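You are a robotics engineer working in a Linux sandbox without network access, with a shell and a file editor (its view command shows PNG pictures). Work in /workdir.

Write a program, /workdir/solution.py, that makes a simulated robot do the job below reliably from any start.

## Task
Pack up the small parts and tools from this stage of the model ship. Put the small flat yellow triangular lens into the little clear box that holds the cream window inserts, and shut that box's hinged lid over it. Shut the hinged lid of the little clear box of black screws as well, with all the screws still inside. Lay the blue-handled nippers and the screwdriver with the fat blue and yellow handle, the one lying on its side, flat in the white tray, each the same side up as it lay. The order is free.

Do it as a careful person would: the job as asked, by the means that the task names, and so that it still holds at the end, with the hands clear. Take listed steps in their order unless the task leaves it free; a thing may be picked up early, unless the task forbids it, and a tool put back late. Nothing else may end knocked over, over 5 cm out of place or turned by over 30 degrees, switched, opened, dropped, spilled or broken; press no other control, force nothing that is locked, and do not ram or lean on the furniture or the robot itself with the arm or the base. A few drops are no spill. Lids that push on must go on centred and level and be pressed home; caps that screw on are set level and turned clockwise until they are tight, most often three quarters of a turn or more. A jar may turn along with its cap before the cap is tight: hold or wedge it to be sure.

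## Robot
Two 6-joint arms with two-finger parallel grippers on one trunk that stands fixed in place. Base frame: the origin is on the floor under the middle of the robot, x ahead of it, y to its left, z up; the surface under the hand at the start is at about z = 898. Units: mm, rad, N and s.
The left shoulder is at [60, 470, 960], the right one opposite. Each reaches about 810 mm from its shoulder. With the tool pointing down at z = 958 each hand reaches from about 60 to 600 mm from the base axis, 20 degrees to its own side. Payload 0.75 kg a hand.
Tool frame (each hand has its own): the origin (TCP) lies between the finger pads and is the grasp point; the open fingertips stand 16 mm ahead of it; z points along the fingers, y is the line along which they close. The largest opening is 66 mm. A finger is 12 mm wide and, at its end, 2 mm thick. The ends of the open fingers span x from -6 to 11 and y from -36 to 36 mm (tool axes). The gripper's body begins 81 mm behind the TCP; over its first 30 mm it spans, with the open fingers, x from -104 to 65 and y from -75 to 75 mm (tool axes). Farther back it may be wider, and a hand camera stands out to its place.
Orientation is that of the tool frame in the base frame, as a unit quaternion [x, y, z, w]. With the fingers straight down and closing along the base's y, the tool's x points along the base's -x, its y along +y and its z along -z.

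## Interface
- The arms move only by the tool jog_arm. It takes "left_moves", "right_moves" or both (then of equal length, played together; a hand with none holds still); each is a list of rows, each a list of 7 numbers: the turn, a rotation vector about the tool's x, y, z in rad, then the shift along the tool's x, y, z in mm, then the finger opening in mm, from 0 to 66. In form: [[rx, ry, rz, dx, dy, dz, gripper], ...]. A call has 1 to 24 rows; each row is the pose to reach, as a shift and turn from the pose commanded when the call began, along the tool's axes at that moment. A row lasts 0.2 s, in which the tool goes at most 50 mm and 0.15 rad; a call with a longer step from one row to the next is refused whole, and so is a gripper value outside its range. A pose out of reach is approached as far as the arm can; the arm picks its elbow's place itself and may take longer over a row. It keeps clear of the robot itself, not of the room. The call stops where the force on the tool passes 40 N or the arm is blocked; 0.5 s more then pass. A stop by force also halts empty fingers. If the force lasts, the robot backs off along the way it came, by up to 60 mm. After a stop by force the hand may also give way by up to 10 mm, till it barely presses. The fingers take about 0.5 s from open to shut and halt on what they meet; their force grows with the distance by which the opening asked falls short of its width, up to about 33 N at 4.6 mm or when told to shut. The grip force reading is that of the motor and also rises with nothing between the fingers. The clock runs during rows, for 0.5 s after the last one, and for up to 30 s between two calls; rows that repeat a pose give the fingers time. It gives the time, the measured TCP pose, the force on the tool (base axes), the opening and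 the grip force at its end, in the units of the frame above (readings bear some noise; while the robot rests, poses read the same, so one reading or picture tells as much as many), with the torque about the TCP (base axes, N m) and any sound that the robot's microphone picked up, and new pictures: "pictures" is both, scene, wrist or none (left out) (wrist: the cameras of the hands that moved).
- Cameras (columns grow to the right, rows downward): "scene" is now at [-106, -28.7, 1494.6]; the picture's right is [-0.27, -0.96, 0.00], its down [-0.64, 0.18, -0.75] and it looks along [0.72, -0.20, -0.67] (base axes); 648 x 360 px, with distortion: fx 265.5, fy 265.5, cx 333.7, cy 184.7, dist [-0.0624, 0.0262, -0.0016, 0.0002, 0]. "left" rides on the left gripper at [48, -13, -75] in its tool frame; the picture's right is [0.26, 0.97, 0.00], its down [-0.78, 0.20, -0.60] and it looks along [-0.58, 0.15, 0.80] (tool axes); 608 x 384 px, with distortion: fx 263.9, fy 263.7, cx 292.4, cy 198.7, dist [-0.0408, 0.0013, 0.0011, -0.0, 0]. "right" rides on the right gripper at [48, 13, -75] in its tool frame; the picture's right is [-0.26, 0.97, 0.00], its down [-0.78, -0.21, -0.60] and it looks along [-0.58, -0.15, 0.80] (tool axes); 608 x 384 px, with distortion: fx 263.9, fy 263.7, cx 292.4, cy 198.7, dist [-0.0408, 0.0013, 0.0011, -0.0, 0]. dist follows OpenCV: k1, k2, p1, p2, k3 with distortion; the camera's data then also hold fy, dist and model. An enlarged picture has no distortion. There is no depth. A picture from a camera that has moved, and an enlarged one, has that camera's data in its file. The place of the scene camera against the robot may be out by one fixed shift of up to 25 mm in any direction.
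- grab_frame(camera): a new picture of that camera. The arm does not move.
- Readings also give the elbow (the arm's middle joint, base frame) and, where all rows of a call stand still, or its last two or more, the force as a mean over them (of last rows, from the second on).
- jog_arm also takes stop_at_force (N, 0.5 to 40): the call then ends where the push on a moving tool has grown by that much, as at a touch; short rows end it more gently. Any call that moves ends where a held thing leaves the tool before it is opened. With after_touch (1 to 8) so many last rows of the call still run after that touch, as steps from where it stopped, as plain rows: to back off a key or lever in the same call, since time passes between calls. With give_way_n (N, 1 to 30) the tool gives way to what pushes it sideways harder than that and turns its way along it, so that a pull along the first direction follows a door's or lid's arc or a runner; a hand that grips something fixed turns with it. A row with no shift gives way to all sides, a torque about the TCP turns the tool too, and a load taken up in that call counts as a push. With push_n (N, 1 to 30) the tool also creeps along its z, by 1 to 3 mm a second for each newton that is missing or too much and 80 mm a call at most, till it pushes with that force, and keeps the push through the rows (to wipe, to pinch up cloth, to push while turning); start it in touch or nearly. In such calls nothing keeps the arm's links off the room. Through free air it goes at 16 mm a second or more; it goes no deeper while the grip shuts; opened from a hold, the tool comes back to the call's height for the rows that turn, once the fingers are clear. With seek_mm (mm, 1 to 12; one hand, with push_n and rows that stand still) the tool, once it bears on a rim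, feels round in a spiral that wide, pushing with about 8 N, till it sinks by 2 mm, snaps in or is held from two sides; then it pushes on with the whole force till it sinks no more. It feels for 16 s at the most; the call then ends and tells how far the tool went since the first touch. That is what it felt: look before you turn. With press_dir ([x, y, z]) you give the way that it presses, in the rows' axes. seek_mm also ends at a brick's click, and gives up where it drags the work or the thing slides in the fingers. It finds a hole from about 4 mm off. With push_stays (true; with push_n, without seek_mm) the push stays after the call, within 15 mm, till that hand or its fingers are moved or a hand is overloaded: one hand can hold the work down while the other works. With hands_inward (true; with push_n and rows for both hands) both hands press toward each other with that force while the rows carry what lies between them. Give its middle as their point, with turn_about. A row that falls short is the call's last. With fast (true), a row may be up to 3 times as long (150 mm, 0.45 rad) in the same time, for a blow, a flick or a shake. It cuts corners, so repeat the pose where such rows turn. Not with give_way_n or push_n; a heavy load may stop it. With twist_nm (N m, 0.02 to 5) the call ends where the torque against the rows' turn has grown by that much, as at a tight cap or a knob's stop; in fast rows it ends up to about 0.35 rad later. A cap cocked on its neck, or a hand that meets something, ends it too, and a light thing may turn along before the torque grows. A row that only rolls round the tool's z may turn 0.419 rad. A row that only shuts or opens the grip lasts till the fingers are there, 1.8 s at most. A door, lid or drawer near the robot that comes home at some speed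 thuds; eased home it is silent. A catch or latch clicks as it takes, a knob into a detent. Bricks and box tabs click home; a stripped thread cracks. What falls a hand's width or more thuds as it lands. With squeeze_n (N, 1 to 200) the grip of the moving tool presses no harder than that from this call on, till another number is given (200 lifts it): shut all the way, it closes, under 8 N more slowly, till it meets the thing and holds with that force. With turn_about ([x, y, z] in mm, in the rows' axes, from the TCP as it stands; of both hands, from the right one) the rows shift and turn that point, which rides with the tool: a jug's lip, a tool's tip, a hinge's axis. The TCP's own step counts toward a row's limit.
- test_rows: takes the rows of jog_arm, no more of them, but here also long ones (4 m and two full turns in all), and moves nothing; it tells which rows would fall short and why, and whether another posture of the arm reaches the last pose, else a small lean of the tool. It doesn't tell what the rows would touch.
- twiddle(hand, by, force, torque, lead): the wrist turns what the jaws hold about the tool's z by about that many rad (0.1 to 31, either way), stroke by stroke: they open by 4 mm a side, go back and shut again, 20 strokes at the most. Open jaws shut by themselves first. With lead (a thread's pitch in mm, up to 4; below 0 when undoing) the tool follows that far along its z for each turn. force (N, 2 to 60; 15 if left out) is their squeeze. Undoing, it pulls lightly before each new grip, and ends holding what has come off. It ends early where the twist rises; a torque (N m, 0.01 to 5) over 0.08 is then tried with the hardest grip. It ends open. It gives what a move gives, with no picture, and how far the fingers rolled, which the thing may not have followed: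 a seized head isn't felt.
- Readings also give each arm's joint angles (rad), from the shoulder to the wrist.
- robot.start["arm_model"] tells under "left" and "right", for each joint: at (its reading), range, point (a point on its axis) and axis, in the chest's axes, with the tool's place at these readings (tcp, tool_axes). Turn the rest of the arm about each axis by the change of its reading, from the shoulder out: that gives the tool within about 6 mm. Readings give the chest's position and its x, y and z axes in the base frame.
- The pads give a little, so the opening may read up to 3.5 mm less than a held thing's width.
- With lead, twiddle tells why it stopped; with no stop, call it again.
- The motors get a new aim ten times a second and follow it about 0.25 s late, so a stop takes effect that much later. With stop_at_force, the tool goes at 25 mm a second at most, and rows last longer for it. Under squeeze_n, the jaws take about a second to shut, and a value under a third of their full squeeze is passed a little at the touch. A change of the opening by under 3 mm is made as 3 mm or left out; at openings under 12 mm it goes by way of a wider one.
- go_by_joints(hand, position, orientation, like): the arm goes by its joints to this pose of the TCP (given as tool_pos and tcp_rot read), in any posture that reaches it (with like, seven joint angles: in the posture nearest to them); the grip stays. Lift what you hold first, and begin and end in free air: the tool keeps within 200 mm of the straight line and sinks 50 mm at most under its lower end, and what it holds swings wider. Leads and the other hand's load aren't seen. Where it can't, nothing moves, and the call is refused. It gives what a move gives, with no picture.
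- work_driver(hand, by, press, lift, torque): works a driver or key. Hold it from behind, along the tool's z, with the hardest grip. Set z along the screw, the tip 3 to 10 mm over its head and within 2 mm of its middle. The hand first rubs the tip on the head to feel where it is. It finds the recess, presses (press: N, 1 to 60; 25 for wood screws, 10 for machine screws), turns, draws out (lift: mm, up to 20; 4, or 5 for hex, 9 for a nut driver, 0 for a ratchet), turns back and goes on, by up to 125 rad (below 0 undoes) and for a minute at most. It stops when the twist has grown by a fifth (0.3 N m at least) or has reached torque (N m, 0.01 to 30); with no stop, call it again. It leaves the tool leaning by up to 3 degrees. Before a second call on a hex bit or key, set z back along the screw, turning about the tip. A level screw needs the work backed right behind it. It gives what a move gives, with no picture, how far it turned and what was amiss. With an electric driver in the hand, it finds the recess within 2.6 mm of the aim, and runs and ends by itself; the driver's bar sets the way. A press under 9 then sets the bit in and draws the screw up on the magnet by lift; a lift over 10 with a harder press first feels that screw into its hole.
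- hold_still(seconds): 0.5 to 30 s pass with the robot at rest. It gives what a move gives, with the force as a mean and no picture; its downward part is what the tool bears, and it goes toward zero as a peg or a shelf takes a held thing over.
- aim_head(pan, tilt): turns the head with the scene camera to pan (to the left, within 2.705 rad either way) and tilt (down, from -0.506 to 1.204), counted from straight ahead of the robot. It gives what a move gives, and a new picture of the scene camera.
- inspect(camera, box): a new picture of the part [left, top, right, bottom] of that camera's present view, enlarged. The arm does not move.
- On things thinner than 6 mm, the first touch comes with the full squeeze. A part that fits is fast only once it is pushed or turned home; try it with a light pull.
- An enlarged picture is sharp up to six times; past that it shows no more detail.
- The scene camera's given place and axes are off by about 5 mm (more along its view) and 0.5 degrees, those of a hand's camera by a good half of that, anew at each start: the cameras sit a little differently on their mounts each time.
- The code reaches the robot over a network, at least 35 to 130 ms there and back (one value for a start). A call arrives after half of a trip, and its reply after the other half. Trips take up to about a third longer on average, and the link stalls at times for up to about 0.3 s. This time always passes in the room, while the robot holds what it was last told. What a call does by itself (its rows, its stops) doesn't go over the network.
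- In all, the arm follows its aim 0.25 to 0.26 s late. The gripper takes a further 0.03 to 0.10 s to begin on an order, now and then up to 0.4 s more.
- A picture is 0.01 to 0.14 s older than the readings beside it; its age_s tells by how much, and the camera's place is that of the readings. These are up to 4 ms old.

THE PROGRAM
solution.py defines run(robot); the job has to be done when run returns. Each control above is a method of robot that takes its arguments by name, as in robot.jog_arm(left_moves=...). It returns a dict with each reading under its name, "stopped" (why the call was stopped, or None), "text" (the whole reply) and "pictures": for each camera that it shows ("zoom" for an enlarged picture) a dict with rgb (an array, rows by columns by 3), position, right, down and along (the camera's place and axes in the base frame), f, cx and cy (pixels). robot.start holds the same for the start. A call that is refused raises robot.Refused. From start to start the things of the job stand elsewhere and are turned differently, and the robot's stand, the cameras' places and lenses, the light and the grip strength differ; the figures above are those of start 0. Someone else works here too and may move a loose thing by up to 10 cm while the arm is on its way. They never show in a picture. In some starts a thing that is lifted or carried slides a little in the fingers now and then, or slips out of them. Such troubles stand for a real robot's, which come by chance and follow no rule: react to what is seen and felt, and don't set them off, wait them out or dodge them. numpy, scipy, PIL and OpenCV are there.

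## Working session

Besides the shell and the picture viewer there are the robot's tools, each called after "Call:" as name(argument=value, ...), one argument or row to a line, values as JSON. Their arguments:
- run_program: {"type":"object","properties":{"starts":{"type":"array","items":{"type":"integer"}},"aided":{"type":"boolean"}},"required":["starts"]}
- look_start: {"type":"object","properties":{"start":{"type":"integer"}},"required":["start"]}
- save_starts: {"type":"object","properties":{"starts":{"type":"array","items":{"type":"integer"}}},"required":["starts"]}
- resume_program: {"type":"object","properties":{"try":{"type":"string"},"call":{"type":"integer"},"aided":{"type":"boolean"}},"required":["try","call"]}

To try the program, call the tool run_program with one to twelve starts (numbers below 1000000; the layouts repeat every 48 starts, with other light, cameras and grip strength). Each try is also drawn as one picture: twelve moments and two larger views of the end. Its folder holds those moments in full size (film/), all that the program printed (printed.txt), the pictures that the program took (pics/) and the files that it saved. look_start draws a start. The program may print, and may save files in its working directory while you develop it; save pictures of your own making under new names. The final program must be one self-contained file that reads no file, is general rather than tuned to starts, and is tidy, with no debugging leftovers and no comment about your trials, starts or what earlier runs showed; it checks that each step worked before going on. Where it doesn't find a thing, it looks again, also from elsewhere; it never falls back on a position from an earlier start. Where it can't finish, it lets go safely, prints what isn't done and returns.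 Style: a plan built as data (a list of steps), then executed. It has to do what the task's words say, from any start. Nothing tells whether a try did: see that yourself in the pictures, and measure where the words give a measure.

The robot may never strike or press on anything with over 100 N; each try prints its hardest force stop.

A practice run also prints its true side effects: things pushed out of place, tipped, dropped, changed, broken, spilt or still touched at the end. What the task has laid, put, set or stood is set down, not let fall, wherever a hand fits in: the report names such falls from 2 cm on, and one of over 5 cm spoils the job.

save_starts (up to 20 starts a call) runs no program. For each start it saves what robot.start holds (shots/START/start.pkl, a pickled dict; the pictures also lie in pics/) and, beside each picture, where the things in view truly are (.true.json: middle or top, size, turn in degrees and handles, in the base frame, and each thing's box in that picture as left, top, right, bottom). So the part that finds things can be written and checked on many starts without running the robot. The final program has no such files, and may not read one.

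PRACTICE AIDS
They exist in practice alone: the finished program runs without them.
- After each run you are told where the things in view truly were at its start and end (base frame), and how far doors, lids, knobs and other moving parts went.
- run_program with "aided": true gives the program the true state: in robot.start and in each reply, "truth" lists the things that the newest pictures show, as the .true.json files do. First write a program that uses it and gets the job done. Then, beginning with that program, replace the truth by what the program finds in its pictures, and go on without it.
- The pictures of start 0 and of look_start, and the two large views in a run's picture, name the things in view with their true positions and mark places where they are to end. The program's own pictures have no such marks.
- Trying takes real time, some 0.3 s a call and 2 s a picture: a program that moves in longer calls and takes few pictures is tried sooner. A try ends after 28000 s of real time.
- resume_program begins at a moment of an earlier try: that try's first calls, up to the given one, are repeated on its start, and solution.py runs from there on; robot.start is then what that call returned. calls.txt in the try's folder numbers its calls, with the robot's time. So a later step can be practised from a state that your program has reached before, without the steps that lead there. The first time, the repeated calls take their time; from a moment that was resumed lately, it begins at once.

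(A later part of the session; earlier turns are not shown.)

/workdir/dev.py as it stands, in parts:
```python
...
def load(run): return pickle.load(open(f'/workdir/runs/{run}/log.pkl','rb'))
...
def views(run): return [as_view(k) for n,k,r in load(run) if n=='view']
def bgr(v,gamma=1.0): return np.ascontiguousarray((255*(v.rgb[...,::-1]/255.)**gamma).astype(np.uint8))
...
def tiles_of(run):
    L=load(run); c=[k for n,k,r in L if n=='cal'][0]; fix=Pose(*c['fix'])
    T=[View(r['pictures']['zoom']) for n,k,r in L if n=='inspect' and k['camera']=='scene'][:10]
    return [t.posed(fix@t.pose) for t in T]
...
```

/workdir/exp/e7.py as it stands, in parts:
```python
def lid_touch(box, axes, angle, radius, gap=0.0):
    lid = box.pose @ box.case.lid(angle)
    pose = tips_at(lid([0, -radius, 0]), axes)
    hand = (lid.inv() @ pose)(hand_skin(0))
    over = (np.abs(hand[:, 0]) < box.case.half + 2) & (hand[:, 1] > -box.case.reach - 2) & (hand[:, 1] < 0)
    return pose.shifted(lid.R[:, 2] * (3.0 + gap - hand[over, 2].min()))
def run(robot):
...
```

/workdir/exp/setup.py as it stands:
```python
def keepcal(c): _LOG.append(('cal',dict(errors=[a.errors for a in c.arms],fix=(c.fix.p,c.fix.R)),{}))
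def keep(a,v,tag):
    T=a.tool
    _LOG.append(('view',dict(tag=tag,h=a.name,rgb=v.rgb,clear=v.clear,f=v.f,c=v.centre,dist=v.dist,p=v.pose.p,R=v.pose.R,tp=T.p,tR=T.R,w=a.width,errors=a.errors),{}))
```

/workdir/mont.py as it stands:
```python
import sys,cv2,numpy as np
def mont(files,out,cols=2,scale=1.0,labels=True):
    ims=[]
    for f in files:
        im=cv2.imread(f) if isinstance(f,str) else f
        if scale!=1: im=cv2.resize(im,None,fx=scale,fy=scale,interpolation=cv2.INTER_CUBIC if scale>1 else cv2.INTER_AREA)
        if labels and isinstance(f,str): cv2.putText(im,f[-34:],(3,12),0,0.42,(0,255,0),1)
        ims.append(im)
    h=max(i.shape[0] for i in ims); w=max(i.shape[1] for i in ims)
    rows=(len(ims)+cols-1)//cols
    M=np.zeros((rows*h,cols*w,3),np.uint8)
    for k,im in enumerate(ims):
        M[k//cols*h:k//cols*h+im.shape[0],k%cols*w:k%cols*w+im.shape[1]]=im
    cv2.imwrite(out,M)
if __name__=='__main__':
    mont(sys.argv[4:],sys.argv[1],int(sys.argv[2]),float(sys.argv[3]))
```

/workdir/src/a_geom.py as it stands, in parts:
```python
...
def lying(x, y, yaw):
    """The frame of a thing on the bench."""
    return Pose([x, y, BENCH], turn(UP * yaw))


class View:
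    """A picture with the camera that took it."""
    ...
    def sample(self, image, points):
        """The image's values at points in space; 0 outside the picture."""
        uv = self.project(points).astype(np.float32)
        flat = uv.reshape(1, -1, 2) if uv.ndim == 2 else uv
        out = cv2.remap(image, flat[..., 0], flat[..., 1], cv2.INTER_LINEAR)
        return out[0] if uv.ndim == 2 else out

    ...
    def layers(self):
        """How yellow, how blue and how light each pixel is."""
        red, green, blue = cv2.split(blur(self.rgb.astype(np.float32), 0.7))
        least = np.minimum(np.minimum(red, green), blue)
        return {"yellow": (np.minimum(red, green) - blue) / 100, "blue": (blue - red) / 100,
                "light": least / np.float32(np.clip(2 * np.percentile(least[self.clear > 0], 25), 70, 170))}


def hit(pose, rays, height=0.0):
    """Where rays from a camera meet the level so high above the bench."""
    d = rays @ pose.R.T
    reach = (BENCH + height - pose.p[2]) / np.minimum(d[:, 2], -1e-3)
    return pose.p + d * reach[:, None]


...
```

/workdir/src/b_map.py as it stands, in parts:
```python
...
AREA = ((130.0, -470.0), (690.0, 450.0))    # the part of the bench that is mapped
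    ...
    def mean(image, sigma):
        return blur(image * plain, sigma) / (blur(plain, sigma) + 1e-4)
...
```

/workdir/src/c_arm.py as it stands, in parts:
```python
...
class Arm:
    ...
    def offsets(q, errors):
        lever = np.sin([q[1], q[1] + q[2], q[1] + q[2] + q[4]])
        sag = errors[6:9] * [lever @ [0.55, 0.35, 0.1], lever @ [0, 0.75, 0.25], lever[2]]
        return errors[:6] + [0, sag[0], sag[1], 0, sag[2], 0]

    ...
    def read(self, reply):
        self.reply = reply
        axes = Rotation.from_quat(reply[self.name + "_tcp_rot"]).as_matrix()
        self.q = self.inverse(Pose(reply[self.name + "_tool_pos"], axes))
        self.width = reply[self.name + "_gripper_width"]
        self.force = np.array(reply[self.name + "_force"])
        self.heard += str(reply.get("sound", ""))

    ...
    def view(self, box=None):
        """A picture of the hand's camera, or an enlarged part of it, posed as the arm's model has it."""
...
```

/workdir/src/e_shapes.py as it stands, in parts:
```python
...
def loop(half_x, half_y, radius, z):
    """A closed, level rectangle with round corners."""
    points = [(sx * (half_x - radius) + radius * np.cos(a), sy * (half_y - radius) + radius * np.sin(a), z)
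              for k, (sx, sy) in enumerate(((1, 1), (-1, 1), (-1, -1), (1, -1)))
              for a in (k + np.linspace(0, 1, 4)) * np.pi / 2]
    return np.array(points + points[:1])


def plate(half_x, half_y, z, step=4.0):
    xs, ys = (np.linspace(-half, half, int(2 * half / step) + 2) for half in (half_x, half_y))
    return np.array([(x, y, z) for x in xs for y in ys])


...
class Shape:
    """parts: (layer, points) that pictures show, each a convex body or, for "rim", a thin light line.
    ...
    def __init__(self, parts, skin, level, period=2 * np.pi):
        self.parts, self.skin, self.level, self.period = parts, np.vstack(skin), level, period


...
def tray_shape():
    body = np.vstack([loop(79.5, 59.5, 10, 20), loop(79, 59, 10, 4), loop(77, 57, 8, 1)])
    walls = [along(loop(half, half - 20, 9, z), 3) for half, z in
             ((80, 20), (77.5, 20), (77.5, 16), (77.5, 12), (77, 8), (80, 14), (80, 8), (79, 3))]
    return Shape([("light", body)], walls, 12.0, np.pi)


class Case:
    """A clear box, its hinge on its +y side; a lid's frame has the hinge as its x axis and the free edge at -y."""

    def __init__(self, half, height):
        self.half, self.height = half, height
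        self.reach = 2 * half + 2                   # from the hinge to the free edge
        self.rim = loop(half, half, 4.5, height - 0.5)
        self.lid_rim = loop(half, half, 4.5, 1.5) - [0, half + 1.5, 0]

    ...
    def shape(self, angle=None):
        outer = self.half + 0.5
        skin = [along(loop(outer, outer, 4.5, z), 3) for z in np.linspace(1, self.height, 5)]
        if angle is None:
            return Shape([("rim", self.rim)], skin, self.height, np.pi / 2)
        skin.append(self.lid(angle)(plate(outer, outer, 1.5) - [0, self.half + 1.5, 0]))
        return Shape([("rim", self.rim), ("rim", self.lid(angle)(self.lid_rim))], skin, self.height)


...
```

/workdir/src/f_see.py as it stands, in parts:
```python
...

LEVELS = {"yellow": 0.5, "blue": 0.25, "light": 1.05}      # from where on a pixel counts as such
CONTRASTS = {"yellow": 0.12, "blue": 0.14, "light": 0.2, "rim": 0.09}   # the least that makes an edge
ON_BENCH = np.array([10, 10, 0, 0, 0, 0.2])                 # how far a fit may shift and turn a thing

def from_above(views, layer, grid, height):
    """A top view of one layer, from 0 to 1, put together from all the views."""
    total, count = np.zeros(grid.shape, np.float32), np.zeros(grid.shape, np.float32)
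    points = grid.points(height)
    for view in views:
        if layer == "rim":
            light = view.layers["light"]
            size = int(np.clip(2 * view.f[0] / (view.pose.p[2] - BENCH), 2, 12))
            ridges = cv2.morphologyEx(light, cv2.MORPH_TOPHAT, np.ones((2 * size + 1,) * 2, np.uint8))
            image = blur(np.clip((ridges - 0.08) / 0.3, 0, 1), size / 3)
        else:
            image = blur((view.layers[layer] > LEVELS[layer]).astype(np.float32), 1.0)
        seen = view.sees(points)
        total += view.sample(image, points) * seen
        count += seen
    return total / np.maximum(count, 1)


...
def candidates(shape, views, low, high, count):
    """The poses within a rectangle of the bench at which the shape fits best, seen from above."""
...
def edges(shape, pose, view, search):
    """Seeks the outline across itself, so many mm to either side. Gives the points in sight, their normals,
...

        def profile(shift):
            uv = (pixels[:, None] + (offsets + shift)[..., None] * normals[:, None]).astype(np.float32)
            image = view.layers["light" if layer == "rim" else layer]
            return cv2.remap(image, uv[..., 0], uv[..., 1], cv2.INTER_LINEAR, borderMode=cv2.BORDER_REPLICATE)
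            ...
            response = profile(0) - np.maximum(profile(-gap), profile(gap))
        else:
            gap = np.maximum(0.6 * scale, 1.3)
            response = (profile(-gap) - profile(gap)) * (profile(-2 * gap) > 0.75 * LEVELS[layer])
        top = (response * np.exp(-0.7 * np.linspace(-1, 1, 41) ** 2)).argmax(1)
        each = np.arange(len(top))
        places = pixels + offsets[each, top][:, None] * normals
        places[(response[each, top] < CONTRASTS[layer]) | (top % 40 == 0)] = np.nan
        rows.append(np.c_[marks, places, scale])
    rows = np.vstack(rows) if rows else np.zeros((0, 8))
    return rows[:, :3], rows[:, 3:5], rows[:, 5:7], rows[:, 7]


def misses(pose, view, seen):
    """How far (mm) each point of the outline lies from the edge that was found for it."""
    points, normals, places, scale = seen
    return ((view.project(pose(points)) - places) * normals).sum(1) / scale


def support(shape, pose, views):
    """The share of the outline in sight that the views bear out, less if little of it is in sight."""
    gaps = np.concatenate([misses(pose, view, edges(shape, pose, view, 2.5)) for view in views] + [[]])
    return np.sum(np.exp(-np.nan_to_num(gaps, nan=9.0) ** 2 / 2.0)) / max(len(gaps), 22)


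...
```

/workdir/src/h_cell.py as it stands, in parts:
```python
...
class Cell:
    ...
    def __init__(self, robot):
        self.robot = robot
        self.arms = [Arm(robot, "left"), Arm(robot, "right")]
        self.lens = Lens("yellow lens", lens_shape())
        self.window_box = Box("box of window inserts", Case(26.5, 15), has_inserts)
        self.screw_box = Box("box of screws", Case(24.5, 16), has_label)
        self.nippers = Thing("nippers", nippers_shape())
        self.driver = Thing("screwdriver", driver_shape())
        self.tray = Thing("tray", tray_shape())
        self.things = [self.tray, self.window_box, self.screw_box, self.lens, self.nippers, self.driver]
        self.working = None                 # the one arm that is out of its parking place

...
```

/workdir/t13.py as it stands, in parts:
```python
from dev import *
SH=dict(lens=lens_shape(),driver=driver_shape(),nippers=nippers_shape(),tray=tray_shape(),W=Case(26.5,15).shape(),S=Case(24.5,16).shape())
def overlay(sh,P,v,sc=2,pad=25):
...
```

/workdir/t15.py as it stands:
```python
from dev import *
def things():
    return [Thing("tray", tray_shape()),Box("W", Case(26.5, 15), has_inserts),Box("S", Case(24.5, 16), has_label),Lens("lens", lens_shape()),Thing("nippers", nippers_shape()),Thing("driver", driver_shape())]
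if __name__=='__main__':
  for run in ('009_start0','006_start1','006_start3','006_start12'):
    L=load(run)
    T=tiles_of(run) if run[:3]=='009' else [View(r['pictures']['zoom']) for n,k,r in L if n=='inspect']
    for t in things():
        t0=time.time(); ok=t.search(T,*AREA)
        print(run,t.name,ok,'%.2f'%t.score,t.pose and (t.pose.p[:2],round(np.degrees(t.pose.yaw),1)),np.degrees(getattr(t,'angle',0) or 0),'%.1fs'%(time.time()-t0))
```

View /workdir/v/a.png

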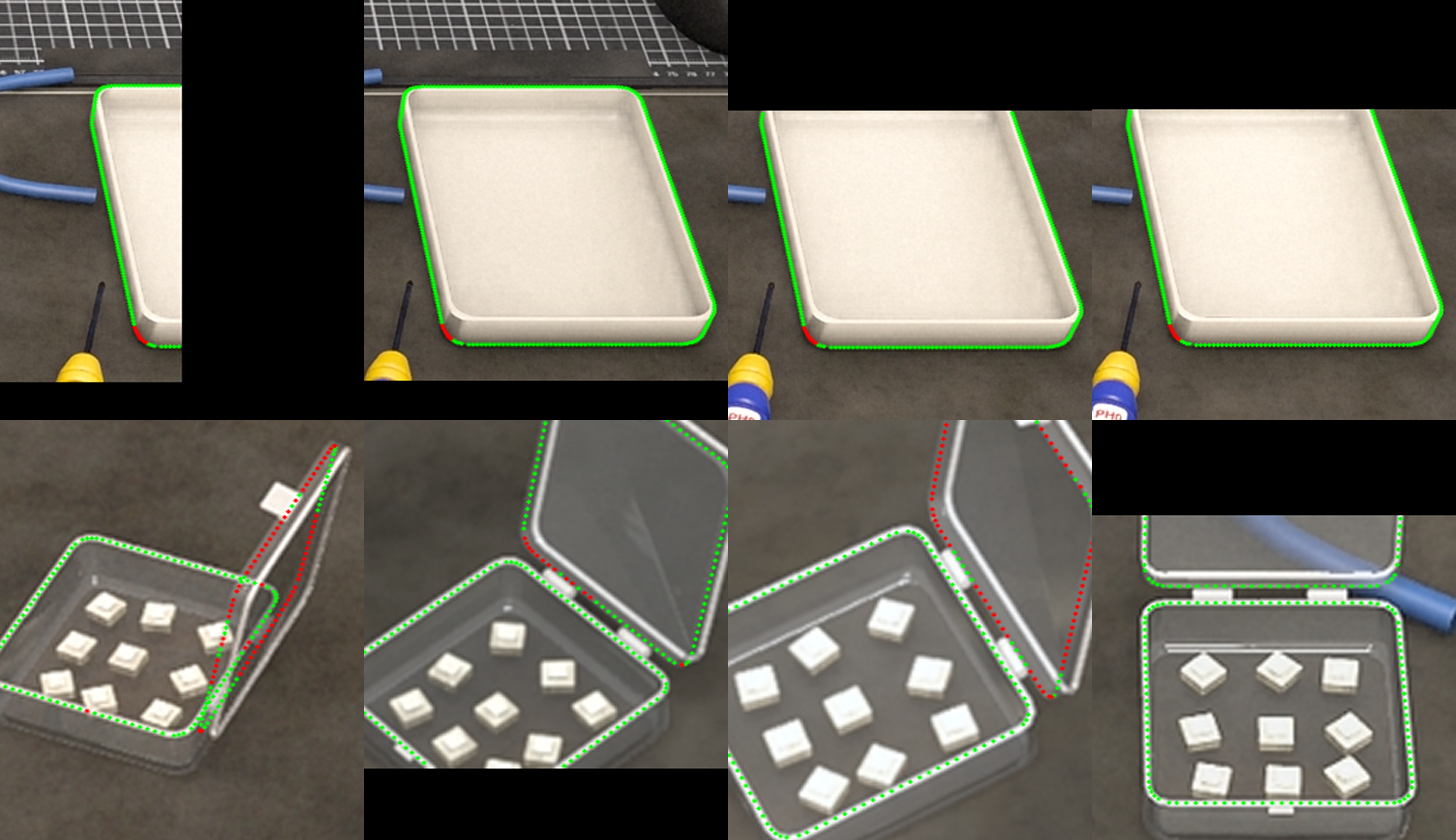

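```bash
cd /workdir && python3 - <<'E'
s=open('src/a_geom.py').read()
old=s[s.index('        return {"yellow"'):s.index('def hit(')]
s=s.replace(old,'''        dark = np.float32(min(np.percentile(least[self.clear > 0], 20), 110))
        return {"yellow": (np.minimum(red, green) - blue) / 100, "blue": (blue - red) / 100,
                "light": (least - dark) / (245 - dark)}


''')
open('src/a_geom.py','w').write(s)
s=open('src/f_see.py').read()
old=s[s.index('LEVELS ='):s.index('ON_BENCH')]
s=s.replace(old,'''LEVELS = {"yellow": 0.5, "blue": 0.25, "light": 0.5}        # from where on a pixel counts as such
EDGES = {"yellow": (0.12, 0.38, 9.0), "blue": (0.14, 0.19, 9.0), "light": (0.06, 0.17, 0.4), "rim": (0.06, 0.2, 9.0)}
# for each layer: the least step that makes an edge, the least value inside it, and a cap on the values
''')
old=s[s.index('        def profile('):s.index('        rows.append(np.c_[marks')]
s=s.replace(old,'''        least_step, least_inside, cap = EDGES[layer]
        image = np.minimum(view.layers["light" if layer == "rim" else layer], cap)

        def profile(shift):
            uv = (pixels[:, None] + (offsets + shift)[..., None] * normals[:, None]).astype(np.float32)
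            return cv2.remap(image, uv[..., 0], uv[..., 1], cv2.INTER_LINEAR, borderMode=cv2.BORDER_REPLICATE)
        if layer == "rim":
            gap = np.maximum(1.6 * scale, 2.2)
            response = (profile(0) - np.maximum(profile(-gap), profile(gap))) * (profile(0) > least_inside)
        else:
            gap = np.maximum(0.6 * scale, 1.3)
            response = (profile(-gap) - profile(gap)) * (profile(-2 * gap) > least_inside)
        top = (response * np.exp(-0.7 * np.linspace(-1, 1, 41) ** 2)).argmax(1)
        each = np.arange(len(top))
        places = pixels + offsets[each, top][:, None] * normals
        places[(response[each, top] < least_step) | (top % 40 == 0)] = np.nan
''')
s=s.replace("np.clip((ridges - 0.08) / 0.3, 0, 1)","np.clip((ridges - 0.05) / 0.2, 0, 1)")
open('src/f_see.py','w').write(s)
E
cat > t16.py <<'E'
from dev import *
from t15 import things
D=[]
for run,PW,PS in (('009_start0',(476.35,84.85,158),(439.4,-107.9,-90)),('006_start3',(394.6,32.2,-136.5),(462.8,-52.4,-90)),('006_start12',(271.1,105.65,-149),(398.7,-51.9,-89.3)),('006_start1',(357.85,-49.2,-90),(384,-125.6,-90))):
    L=load(run); T=tiles_of(run) if run[:3]=='009' else [View(r['pictures']['zoom']) for n,k,r in L if n=='inspect']
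    D.append((T,[lying(x,y,np.radians(a)) for x,y,a in(PW,PS)]))
for k,(h,z) in enumerate(((26.5,15),(24.5,16))):
    C=Case(h,z); print(h)
    for off in(0,1,2,3,4,5,6):
        row=[]
        for dy in(-1,0,1,2,3):
            ring=C.lid(np.radians(105))(loop(h,h,4.5,off)-[0,h+1.5+dy,0]); sh=Shape([('rim',ring)],[ring],0)
            row.append(np.mean([support(sh,P[k],T) for T,P in D]))
        print(off,np.array(row))
E
python3 t16.py; python3 t15.py
```

```text
26.5
0 [0.29 0.25 0.24 0.28 0.39]
1 [0.22 0.2  0.25 0.36 0.44]
2 [0.21 0.24 0.33 0.44 0.47]
3 [0.36 0.43 0.55 0.6  0.54]
4 [0.61 0.73 0.83 0.77 0.65]
5 [0.75 0.88 0.88 0.76 0.63]
6 [0.69 0.71 0.61 0.5  0.43]
24.5
0 [0.62 0.77 0.88 0.8  0.65]
1 [0.69 0.86 0.87 0.72 0.6 ]
2 [0.79 0.89 0.8  0.64 0.59]
3 [0.86 0.85 0.69 0.59 0.58]
4 [0.86 0.75 0.6  0.57 0.54]
5 [0.8  0.64 0.56 0.54 0.47]
6 [0.7  0.57 0.53 0.49 0.4 ]
009_start0 tray True 0.85 (array([ 479.21, -259.29]), np.float64(-0.1)) 0.0 0.5s
009_start0 W True 0.90 (array([476.35,  84.83]), np.float64(68.0)) 0.0 3.0s
009_start0 S True 0.92 (array([ 439.42, -107.89]), np.float64(-90.0)) 105.00000000000001 3.4s
009_start0 lens True 0.97 (array([396.83, 114.71]), np.float64(36.2)) 0.0 1.6s
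009_start0 nippers True 0.56 (array([537.77, -83.55]), np.float64(-88.4)) 0.0 2.0s
009_start0 driver True 0.92 (array([ 370.83, -167.37]), np.float64(-17.0)) 0.0 0.7s
006_start1 tray True 0.80 (array([ 423.99, -278.29]), np.float64(-0.6)) 0.0 0.3s
006_start1 W True 0.92 (array([357.85, -49.18]), np.float64(-90.1)) 111.0 1.4s
006_start1 S True 0.92 (array([ 383.99, -125.64]), np.float64(-89.9)) 105.00000000000001 2.1s
006_start1 lens True 0.96 (array([377.47,  49.89]), np.float64(81.5)) 0.0 1.1s
006_start1 nippers True 0.77 (array([469.73,  -5.07]), np.float64(-111.4)) 0.0 1.5s
006_start1 driver True 0.91 (array([ 314.71, -185.68]), np.float64(-17.0)) 0.0 0.5s
006_start3 tray True 0.89 (array([ 503.52, -202.65]), np.float64(0.1)) 0.0 0.2s
006_start3 W True 0.96 (array([394.71,  32.18]), np.float64(-136.6)) 108.0 0.9s
006_start3 S True 0.91 (array([462.79, -52.41]), np.float64(-89.9)) 105.00000000000001 1.6s
006_start3 lens True 0.85 (array([502.  ,  -0.26]), np.float64(-98.7)) 0.0 0.8s
006_start3 nippers True 0.65 (array([561.35, -26.67]), np.float64(-87.9)) 0.0 1.1s
006_start3 driver True 0.87 (array([ 394.29, -111.6 ]), np.float64(-16.9)) 0.0 0.5s
006_start12 tray True 0.74 (array([ 441.47, -203.68]), np.float64(0.5)) 0.0 0.3s
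006_start12 W True 0.92 (array([271.09, 105.65]), np.float64(-149.0)) 111.0 1.7s
006_start12 S True 0.92 (array([398.66, -51.88]), np.float64(-89.3)) 108.0 1.6s
006_start12 lens True 0.98 (array([383.77, 187.18]), np.float64(79.7)) 0.0 1.0s
006_start12 nippers True 0.68 (array([498.46, -25.78]), np.float64(-88.3)) 0.0 1.0s
006_start12 driver True 0.91 (array([ 329.91, -112.81]), np.float64(-16.6)) 0.0 0.5s
```

```bash
cd /workdir && cat > t16.py <<'E'
from dev import *
T=tiles_of('009_start0'); V=views('009_start0'); sh=tray_shape()
P=lying(479.2,-257.6,0)
for v in (T[2],T[6],V[0]):
  for search in(2.5,6):
    seen=edges(sh,P,v,search); m=misses(P,v,seen); p=seen[0]
    out=[]
    for nm,s in(('+y',p[:,1]>56),('-y',p[:,1]<-56),('+x',p[:,0]>76),('-x',p[:,0]<-76)):
        if s.any(): out.append((nm,int(s.sum()),int(np.isfinite(m[s]).sum()),round(float(np.nanmedian(m[s])),2),round(float(np.median(p[s,2])))))
    print(out)
v=T[2]
for y0,z in((59,4),(-59.5,20)):
    print(v.sample(v.layers['light'],P(np.array([[0,y0+d,z] for d in np.arange(-10,8,0.7)]))))
print(candidates(sh,T,*AREA,1)[0].p)
E
python3 t16.py
```

```text
[('+y', 89, 85, -0.12, 4), ('-y', 88, 88, -0.37, 20), ('+x', 60, 60, 0.0, 20), ('-x', 58, 58, 0.0, 1)]
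[('+y', 89, 88, 1.8, 4), ('-y', 88, 88, -0.6, 20), ('+x', 60, 60, 0.0, 20), ('-x', 58, 58, 0.0, 1)]
[('+y', 81, 80, 0.0, 4), ('-y', 80, 80, -0.5, 20), ('-x', 58, 58, 0.0, 1)]
[('+y', 81, 81, 1.5, 4), ('-y', 80, 80, -0.6, 20), ('-x', 58, 58, 0.0, 1)]
[('+y', 66, 35, -0.12, 20), ('-y', 80, 66, 0.0, 20), ('+x', 60, 60, 0.0, 20), ('-x', 8, 8, -0.37, 20)]
[('+y', 66, 38, -0.3, 20), ('-y', 80, 68, 0.0, 20), ('+x', 60, 60, 0.0, 20), ('-x', 8, 8, -0.45, 20)]
[ 0.74  0.73  0.73  0.72  0.72  0.78  0.84  0.81  0.66  0.5   0.4   0.31  0.22  0.16  0.1   0.03 -0.05 -0.06 -0.04 -0.02 -0.    0.    0.01  0.01  0.01  0.01]
[0.02 0.02 0.02 0.02 0.01 0.01 0.01 0.01 0.01 0.02 0.02 0.01 0.01 0.08 0.36 0.69 0.83 0.8  0.7  0.63 0.6  0.58 0.57 0.56 0.54 0.53]
[ 485. -260.  897.]
```

```bash
cd /workdir && python3 - <<'E'
s=open('src/a_geom.py').read()
old=s[s.index('        least = np.minimum(np.minimum(red'):s.index('def hit(')]
s=s.replace(old,'''        least = np.log(np.minimum(np.minimum(red, green), blue) + 20)
        dark = np.float32(min(np.percentile(least[self.clear > 0], 20), np.log(130)))
        return {"yellow": (np.minimum(red, green) - blue) / 100, "blue": (blue - red) / 100,
                "light": (least - dark) / (np.float32(np.log(265)) - dark)}


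''')
open('src/a_geom.py','w').write(s)
s=open('src/f_see.py').read()
old=s[s.index('LEVELS ='):s.index('ON_BENCH')]
s=s.replace(old,'''LEVELS = {"yellow": 0.5, "blue": 0.25, "light": 0.62}       # from where on a pixel counts as such
EDGES = {"yellow": (0.12, 0.38), "blue": (0.14, 0.19), "light": (0.1, 0.17), "rim": (0.07, 0.3)}    # least step, value
''')
s=s.replace('''        least_step, least_inside, cap = EDGES[layer]
        image = np.minimum(view.layers["light" if layer == "rim" else layer], cap)
''','''        least_step, least_inside = EDGES[layer]
        image = view.layers["light" if layer == "rim" else layer]
''')
s=s.replace("np.clip((ridges - 0.05) / 0.2, 0, 1)","np.clip((ridges - 0.08) / 0.2, 0, 1)")
open('src/f_see.py','w').write(s)
s=open('src/e_shapes.py').read()
s=s.replace('''    def __init__(self, half, height):
        self.half, self.height = half, height''','''    def __init__(self, half, height, bead):
        self.half, self.height = half, height''')
s=s.replace("self.lid_rim = loop(half, half, 4.5, 1.5) -","self.lid_rim = loop(half, half, 4.5, bead) -")
s=s.replace("(plate(outer, outer, 1.5) -","(plate(outer, outer, 3) -")
open('src/e_shapes.py','w').write(s)
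E
sed -i 's/Case(26.5, 15)/Case(26.5, 15, 4.7)/; s/Case(24.5, 16)/Case(24.5, 16, 0.7)/' src/h_cell.py t15.py; sed -i 's/Case(26.5,15)/Case(26.5,15,4.7)/; s/Case(24.5,16)/Case(24.5,16,0.7)/' t13.py; python3 t15.py; sed -i 's/(3.0 + gap - hand/(5.0 + gap - hand/' exp/e7.py; cat src/*.py exp/setup.py exp/e7.py exp/devwrap.py > solution.py
```

```text
009_start0 tray True 0.95 (array([ 478.96, -257.59]), np.float64(0.1)) 0.0 0.4s
009_start0 W True 0.89 (array([476.3 ,  84.83]), np.float64(158.0)) 105.00000000000001 2.7s
009_start0 S True 0.92 (array([ 439.41, -107.91]), np.float64(-90.0)) 105.00000000000001 2.9s
009_start0 lens True 0.97 (array([396.83, 114.71]), np.float64(36.2)) 0.0 1.4s
009_start0 nippers True 0.56 (array([537.77, -83.55]), np.float64(-88.4)) 0.0 1.9s
009_start0 driver True 0.92 (array([ 370.83, -167.37]), np.float64(-17.0)) 0.0 0.6s
006_start1 tray True 0.80 (array([ 424.15, -275.9 ]), np.float64(0.4)) 0.0 0.3s
006_start1 W True 0.92 (array([357.86, -49.19]), np.float64(-90.1)) 108.0 1.5s
006_start1 S True 0.92 (array([ 383.99, -125.64]), np.float64(-89.9)) 108.0 2.0s
006_start1 lens True 0.96 (array([377.47,  49.89]), np.float64(81.5)) 0.0 1.1s
006_start1 nippers True 0.77 (array([469.73,  -5.07]), np.float64(-111.4)) 0.0 1.4s
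006_start1 driver True 0.91 (array([ 314.71, -185.68]), np.float64(-17.0)) 0.0 0.5s
006_start3 tray True 0.93 (array([ 503.22, -201.98]), np.float64(0.2)) 0.0 0.2s
006_start3 W True 0.95 (array([394.69,  32.15]), np.float64(-136.6)) 105.00000000000001 0.9s
006_start3 S True 0.90 (array([462.77, -52.42]), np.float64(-90.0)) 105.00000000000001 1.4s
006_start3 lens True 0.85 (array([502.  ,  -0.26]), np.float64(-98.7)) 0.0 0.7s
006_start3 nippers True 0.65 (array([561.35, -26.67]), np.float64(-87.9)) 0.0 1.0s
006_start3 driver True 0.87 (array([ 394.29, -111.6 ]), np.float64(-16.9)) 0.0 0.4s
006_start12 tray True 0.79 (array([ 441.37, -204.14]), np.float64(0.6)) 0.0 0.3s
006_start12 W True 0.92 (array([271.07, 105.63]), np.float64(-149.0)) 105.00000000000001 1.9s
006_start12 S True 0.92 (array([398.63, -51.89]), np.float64(-89.3)) 108.0 1.8s
006_start12 lens True 0.98 (array([383.77, 187.18]), np.float64(79.7)) 0.0 0.9s
006_start12 nippers True 0.68 (array([498.46, -25.78]), np.float64(-88.3)) 0.0 0.9s
006_start12 driver True 0.91 (array([ 329.91, -112.81]), np.float64(-16.6)) 0.0 0.4s
```

Call:
run_program(
  starts=[0,1],
)

```text
start 0: the program ran to its end; ended at 238 s after 137 calls; force stops 0; side effects: none; picture: runs/010_start0/film.png
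truly, at the start (base frame, mm): yellow lens middle [396.0, 116.0, 898.0], turned 36.0 degrees; window box middle [477.0, 83.0, 905.0], turned 158.0 degrees; window box lid middle [463.0, 47.0, 939.0], turned to 105.0 degrees (shut 0.0, open 150.0); screw box lid middle [477.0, -110.0, 938.0], turned to 105.0 degrees (shut 0.0, open 178.0); sprue nippers middle [560.0, -130.0, 902.0], turned -90.0 degrees; parts tray top [480.0, -260.0, 900.0], turned 0.0 degrees; cross-head screwdriver middle [371.0, -170.0, 910.0], turned -17.0 degrees; screw box middle [440.0, -110.0, 905.0], turned -90.0 degrees; window insert middle [458.0, 75.0, 903.0], turned -28.0 degrees; window insert middle [470.0, 70.0, 903.0], turned -63.0 degrees; window insert middle [477.0, 85.0, 903.0], turned -113.0 degrees; window insert middle [481.0, 97.0, 903.0], turned -27.0 degrees; window insert middle [485.0, 64.0, 903.0], turned -69.0 degrees; nipper handle middle [515.0, -139.0, 901.0], turned to -0.0 degrees (shut 0.0, open 16.0); parts tray middle [480.0, -260.0, 907.0], turned 0.0 degrees; strip of black tape middle [599.0, -261.0, 900.0], turned -90.0 degrees
truly, at the end (base frame, mm): yellow lens middle [396.0, 116.0, 898.0], turned 36.0 degrees; window box middle [479.0, 89.0, 905.0], turned 159.0 degrees; window box lid middle [479.0, 89.0, 916.0], turned to -0.0 degrees (shut 0.0, open 150.0); screw box lid middle [438.0, -110.0, 917.0], turned to -0.0 degrees (shut 0.0, open 178.0); sprue nippers middle [560.0, -130.0, 902.0], turned -90.0 degrees; parts tray top [480.0, -260.0, 900.0], turned 0.0 degrees; cross-head screwdriver middle [371.0, -170.0, 910.0], turned -17.0 degrees; bridge deck middle [398.0, 613.0, 907.0], turned -90.0 degrees; parts tray middle [480.0, -260.0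, 907.0], turned 0.0 degrees; water bottle cap middle [400.0, 810.0, 1051.0], turned -90.0 degrees; pipette middle [593.0, 408.0, 905.0], turned 8.0 degrees; model holder stand middle [610.0, -542.0, 930.0], turned -90.0 degrees; metal ship frame middle [385.0, -780.0, 903.0], turned -90.0 degrees; screw box middle [438.0, -110.0, 905.0], turned -90.0 degrees
truly, parts that move: window box lid turns from 0 (shut) to 150 (open) degrees: 105 at the start, -0 to 105 on the way, -0 at the end; screw box lid turns from 0 (shut) to 178 (open) degrees: 105 at the start, -0 to 105 on the way, -0 at the end; nipper handle turns from 0 (shut) to 16 (open) degrees: -0 at the start, -0 to -0 on the way, -0 at the end; work light key slides from 0 (shut) to 1 (open) mm: -0 at the start, -0 to -0 on the way, -0 at the end; tweezers leg turns from 0 (shut) to 5 (open) degrees: -0 at the start, -0 to -0 on the way, -0 at the end; lamp remote key slides from 0 (shut) to 1 (open) mm: -0 at the start, -0 to -0 on the way, -0 at the end

start 1: the program ran to its end; ended at 230 s after 132 calls; force stops 0; side effects: none; picture: runs/010_start1/film.png
truly, at the start (base frame, mm): yellow lens middle [381.0, 66.0, 898.0], turned 81.0 degrees; window box middle [364.0, -34.0, 905.0], turned -90.0 degrees; window box lid middle [402.0, -34.0, 939.0], turned to 105.0 degrees (shut 0.0, open 150.0); screw box lid middle [427.0, -110.0, 938.0], turned to 105.0 degrees (shut 0.0, open 178.0); sprue nippers middle [478.0, -36.0, 901.0], turned -111.0 degrees; parts tray top [430.0, -260.0, 900.0], turned 0.0 degrees; cross-head screwdriver middle [321.0, -170.0, 910.0], turned -17.0 degrees; window insert middle [350.0, -21.0, 903.0], turned 78.0 degrees; window insert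 middle [363.0, -19.0, 903.0], turned 13.0 degrees; small screw middle [373.0, -126.0, 903.0], turned 139.0 degrees; window insert middle [350.0, -35.0, 903.0], turned 84.0 degrees; small screw middle [382.0, -126.0, 903.0], turned -31.0 degrees; small screw middle [374.0, -118.0, 903.0], turned -78.0 degrees; window insert middle [362.0, -34.0, 903.0], turned -1.0 degrees; small screw middle [381.0, -118.0, 903.0], turned 148.0 degrees; small screw middle [373.0, -110.0, 903.0], turned 164.0 degrees
truly, at the end (base frame, mm): yellow lens middle [381.0, 66.0, 898.0], turned 81.0 degrees; window box middle [361.0, -34.0, 905.0], turned -89.0 degrees; window box lid middle [361.0, -34.0, 916.0], turned to -0.0 degrees (shut 0.0, open 150.0); screw box lid middle [389.0, -110.0, 917.0], turned to -0.0 degrees (shut 0.0, open 178.0); sprue nippers middle [478.0, -36.0, 901.0], turned -111.0 degrees; parts tray top [430.0, -260.0, 900.0], turned 0.0 degrees; cross-head screwdriver middle [321.0, -170.0, 910.0], turned -17.0 degrees; bridge deck middle [348.0, 613.0, 907.0], turned -90.0 degrees; parts tray middle [430.0, -260.0, 907.0], turned 0.0 degrees; port frame screw middle [254.0, -736.0, 913.0], turned to 0.0 degrees (shut 0.0, open 3240.0); white charging plug middle [526.0, 469.0, 900.0], turned 180.0 degrees; pipette middle [543.0, 408.0, 905.0], turned 8.0 degrees; model holder stand middle [560.0, -542.0, 930.0], turned -90.0 degrees; small screw middle [373.0, -125.0, 903.0], turned 139.0 degrees; work light key middle [573.0, 443.0, 936.0], slid to -0.0 (shut 0.0, open 1.0); small screw middle [382.0, -126.0, 903.0], turned -30.0 degrees
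truly, parts that move: window box lid turns from 0 (shut) to 150 (open) degrees: 105 at the start, -0 to 105 on the way, -0 at the end; screw box lid turns from 0 (shut) to 178 (open) degrees: 105 at the start, -0 to 105 on the way, -0 at the end; work light key slides from 0 (shut) to 1 (open) mm: -0 at the start, -0 to -0 on the way, -0 at the end; lamp remote key slides from 0 (shut) to 1 (open) mm: -0 at the start, -0 to -0 on the way, -0 at the end; nipper handle turns from 0 (shut) to 16 (open) degrees: -0 at the start, -0 to -0 on the way, -0 at the end; tweezers leg turns from 0 (shut) to 5 (open) degrees: -0 at the start, -0 to -0 on the way, -0 at the end; port frame screw turns from 0 (shut) to 3240 (open) degrees: 0 at the start, 0 to 0 on the way, 0 at the end
```

```bash
cd /workdir && cut -c1-170 runs/010_start0/out.txt; cut -c1-150 runs/010_start1/out.txt | tail -42; cat > t17.py <<'E'
from dev import *
V=views(sys.argv[1]); tags=sys.argv[2].split(',')
mont([bgr(v) for v in V if v.tag in tags or tags==['all']],'v/a.png',int(sys.argv[3]),float(sys.argv[4]))
E
python3 t17.py 010_start0 all 4 0.62
```

```text
tray 0.9509515730956636 (array([ 478.52, -257.69,  897.  ]), np.float64(0.09612563058513263)) None
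box of window inserts 0.8922362330587997 (array([475.87,  84.72, 897.  ]), np.float64(158.01063862814007)) 1.8325957145940461
box of screws 0.9182695634793479 (array([ 439.  , -107.98,  897.  ]), np.float64(-89.92080441242369)) 1.8325957145940461
yellow lens 0.9692621214796651 (array([396.43, 114.65, 897.  ]), np.float64(36.28857570349695)) None
nippers 0.5697534409536297 (array([537.58, -83.67, 897.  ]), np.float64(-88.47403371700645)) None
screwdriver 0.922409880056118 (array([ 370.49, -167.45,  897.  ]), np.float64(-16.994661671546464)) None
box of screws right -27.87845449803055 [10. 90.]
True 0.8899304099879023 [ 0.08  0.06  0.    0.    0.   -0.  ]
True 0.7752121341816133 [0.01 0.22 0.   0.   0.   0.  ]
None [20.5 18.8  3.7]  [0.43 0.15 2.45]
True 0.8711259135769185 [-2.11 -0.19  0.    0.    0.    0.  ]
None [17.6 18.   2.2]  [-0.27 -0.25  1.91]
True 0.896506453295337 [-0. -0.  0.  0.  0.  0.]
None [16.  17.8  1.2]  [ 0.14 -0.12  1.58]
True 0.8737489635500958 [-0.15  0.2   0.    0.    0.    0.  ]
5 None [-0.22  0.49  7.13] [12.8 14.1  2. ] {} []
3 None [-0.63  0.43  2.98] [2.9 5.2 9.9] {} []
1 None [-0.32  0.43  2.48] [ 5.8  6.8 13.3] {} []
-1 None [0.09 0.64 2.26] [ 2.9  4.1 12.8] {} []
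-3 None [0.1  0.85 1.96] [ 0.8  2.8 14. ] {} []
-5 None [ 0.29  1.07 -0.46] [ 2.1  4.1 13. ] {'heard': 'click'} ['heard: click']
box of window inserts left -16.9706653845016 [20.  0.]
True 0.9392567152140505 [0.38 0.21 0.   0.   0.   0.  ]
True 0.8424530484174021 [ 0.18  0.1   0.    0.    0.   -0.01]
None [ 23.5 -20.6   4.1]  [0.01 1.15 2.77]
True 0.879237646920238 [1.05 2.91 0.   0.   0.   0.03]
None [ 23.7 -18.    4.1]  [-0.31  0.14  2.53]
True 0.9217637536119176 [0.44 0.83 0.   0.   0.   0.  ]
None [ 22.3 -16.4   1.1]  [0.45 0.12 1.75]
True 0.9115207237143372 [0.99 0.26 0.   0.   0.   0.  ]
5 None [ 0.44 -0.3   4.35] [ 1.7 -1.6  5.9] {} []
3 None [ 0.64 -0.39  3.26] [ 6.7 -3.3  9.2] {} []
1 None [ 0.35 -0.17  0.13] [-7.3  5.5  3.7] {'heard': 'click'} ['heard: click']
tray 0.9296212486596368 (array([ 426.23, -261.14,  897.  ]), np.float64(0.21503172402852327)) None
box of window inserts 0.9677471786457071 (array([359.98, -35.45, 897.  ]), np.float64(-89.99834162147489)) 1.8325957145940461
box of screws 0.9253241059046637 (array([ 386.17, -111.41,  897.  ]), np.float64(-89.77335075315767)) 1.8325957145940461
yellow lens 0.9500405867970796 (array([379.57,  63.14, 897.  ]), np.float64(81.72639444732013)) None
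nippers 0.7870970811062517 (array([471.53,   9.06, 897.  ]), np.float64(-111.4833867172937)) None
screwdriver 0.9047968758955478 (array([ 317.59, -171.2 ,  897.  ]), np.float64(-16.830517254556312)) None
box of screws right -37.999937407439084 [ 0. 90.]
True 0.8866910829728141 [ 0.05  0.02  0.    0.    0.   -0.  ]
True 0.7989645116520523 [-0.13 -0.08  0.    0.    0.   -0.  ]
None [18.3 17.2  3.1]  [-0.18  0.06  1.15]
True 0.8564521882019034 [-1.29  0.07  0.    0.    0.    0.01]
None [16.3 16.8  1.7]  [-0.16  0.06  0.41]
True 0.9346598187936702 [-0.17 -0.16  0.    0.    0.    0.  ]
None [15.7 14.6  1.4]  [-0.2  -0.42  0.95]
True 0.8664481628833799 [-0.58  0.11  0.    0.    0.    0.  ]
5 None [-0.36  0.76  5.94] [13.6 17.   2.8] {} []
3 None [-0.38  0.75  5.02] [-3.3 -3.3  6.8] {} []
1 None [-0.1   0.77  4.01] [ 4.2  6.5 11.1] {} []
-1 None [0.4  0.72 1.57] [ 7.8  8.3 15.1] {'heard': 'click'} ['heard: click']
box of window inserts right -27.87846202079752 [10. 90.]
True 0.9417996320332456 [-0.08  0.03  0.    0.    0.   -0.  ]
True 0.7626459248353394 [ 0.08 -0.03  0.    0.    0.   -0.  ]
None [17.5 24.   4.4]  [ 0.48 -0.4   2.15]
True 0.9233793081381071 [-2.67  0.2   0.    0.    0.    0.01]
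None [15.  22.2  3.7]  [-0.04 -0.53  0.88]
True 0.9579675639045102 [0.11 0.03 0.   0.   0.   0.  ]
None [13.7 21.2  1.8]  [0.54 0.18 0.83]
True 0.8892653614520426 [-0.48  0.24  0.    0.    0.    0.01]
5 None [-0.44 -0.34  4.98] [ 0.8 -0.4  4.7] {} []
3 None [-0.45 -0.08  2.01] [2.3 3.8 5.8] {'heard': 'click'} ['heard: click']
```

View /workdir/v/a.png

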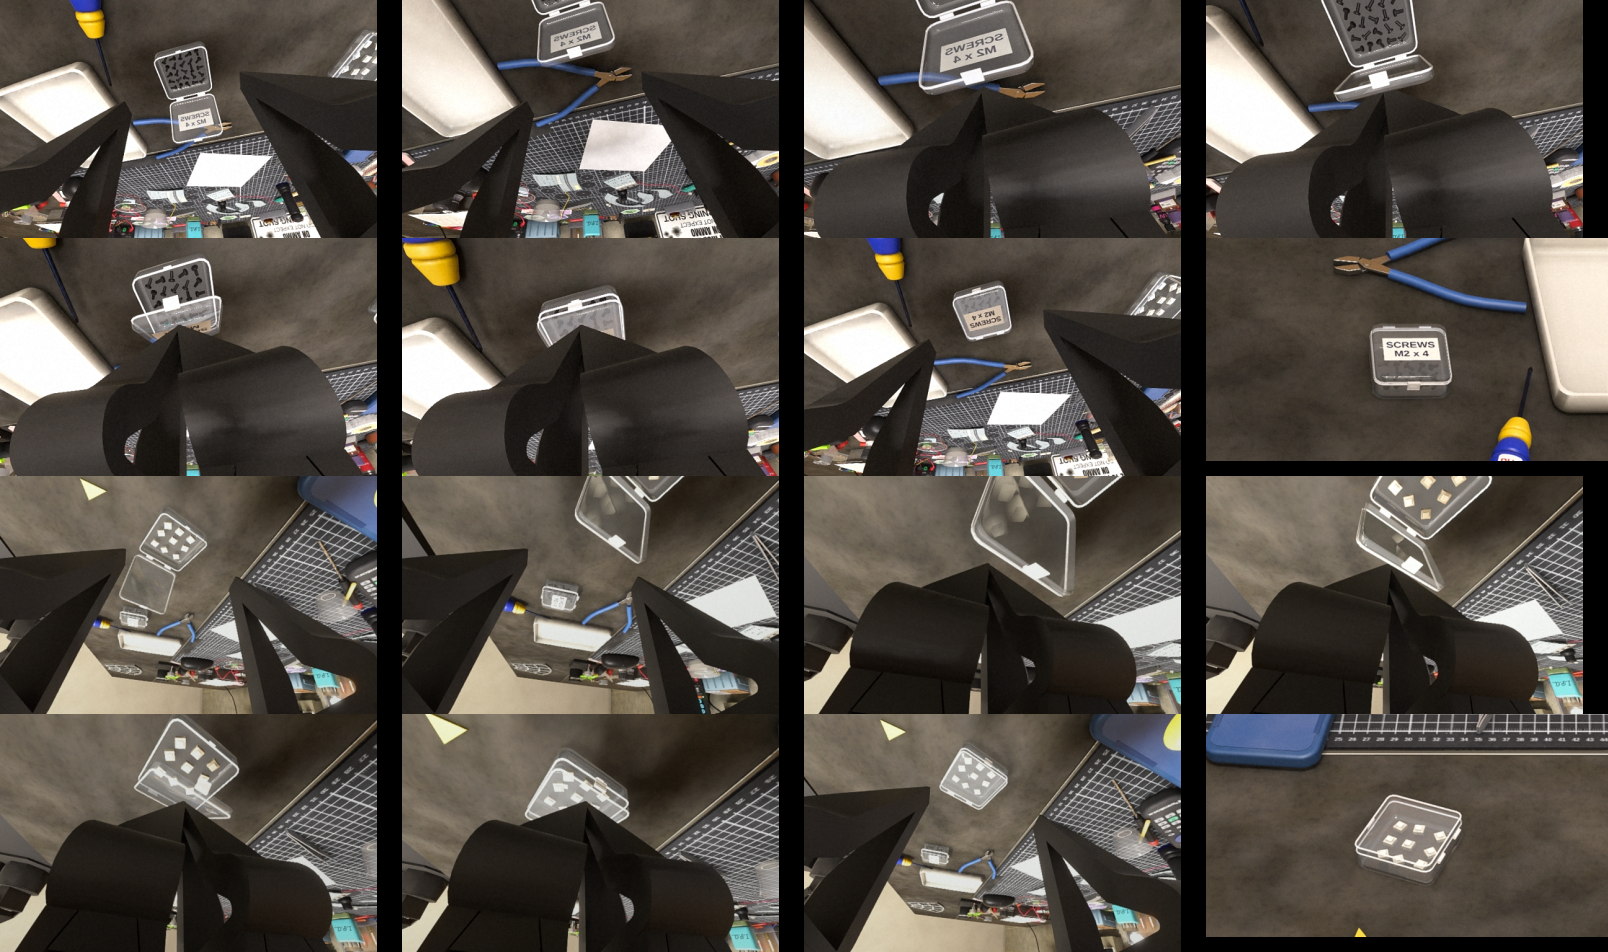

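```bash
cd /workdir
sed -i 's/reply.get("sound", "")/reply.get("heard", "")/' src/c_arm.py
cat > t18.py <<'E'
from dev import *
rows=[]
for run in sorted(os.listdir('runs')):
    if not os.path.exists(f'runs/{run}/log.pkl') or int(run[:3])<int(sys.argv[1]): continue
    for n,k,r in load(run):
        if n=='jog_arm':
            for h in('left','right'):
                if k.get(h+'_moves'): rows.append((r[h+'_joint angles'][3],np.linalg.norm(r[h+'_force']),r[h+'_tool_pos'][2]))
R=np.array(rows)
for a in np.arange(0.2,2.2,0.15):
    s=(R[:,0]>=a)&(R[:,0]<a+.15)
    if s.any(): print('%.2f n=%d med %.1f p90 %.1f max %.1f'%(a,s.sum(),np.median(R[s,1]),np.percentile(R[s,1],90),R[s,1].max()))
E
python3 t18.py 6
```

```text
0.50 n=12 med 31.1 p90 34.9 max 36.1
0.65 n=65 med 22.3 p90 30.9 max 36.7
0.80 n=42 med 23.9 p90 30.0 max 31.5
0.95 n=64 med 11.8 p90 25.8 max 28.1
1.10 n=114 med 15.5 p90 24.8 max 33.8
1.25 n=87 med 13.8 p90 20.1 max 38.1
1.40 n=118 med 9.9 p90 19.8 max 21.1
1.55 n=136 med 8.3 p90 17.9 max 19.6
1.70 n=100 med 8.6 p90 16.5 max 23.1
1.85 n=68 med 11.1 p90 15.1 max 17.3
2.00 n=34 med 8.7 p90 13.2 max 14.3
2.15 n=2 med 3.0 p90 3.1 max 3.1
```

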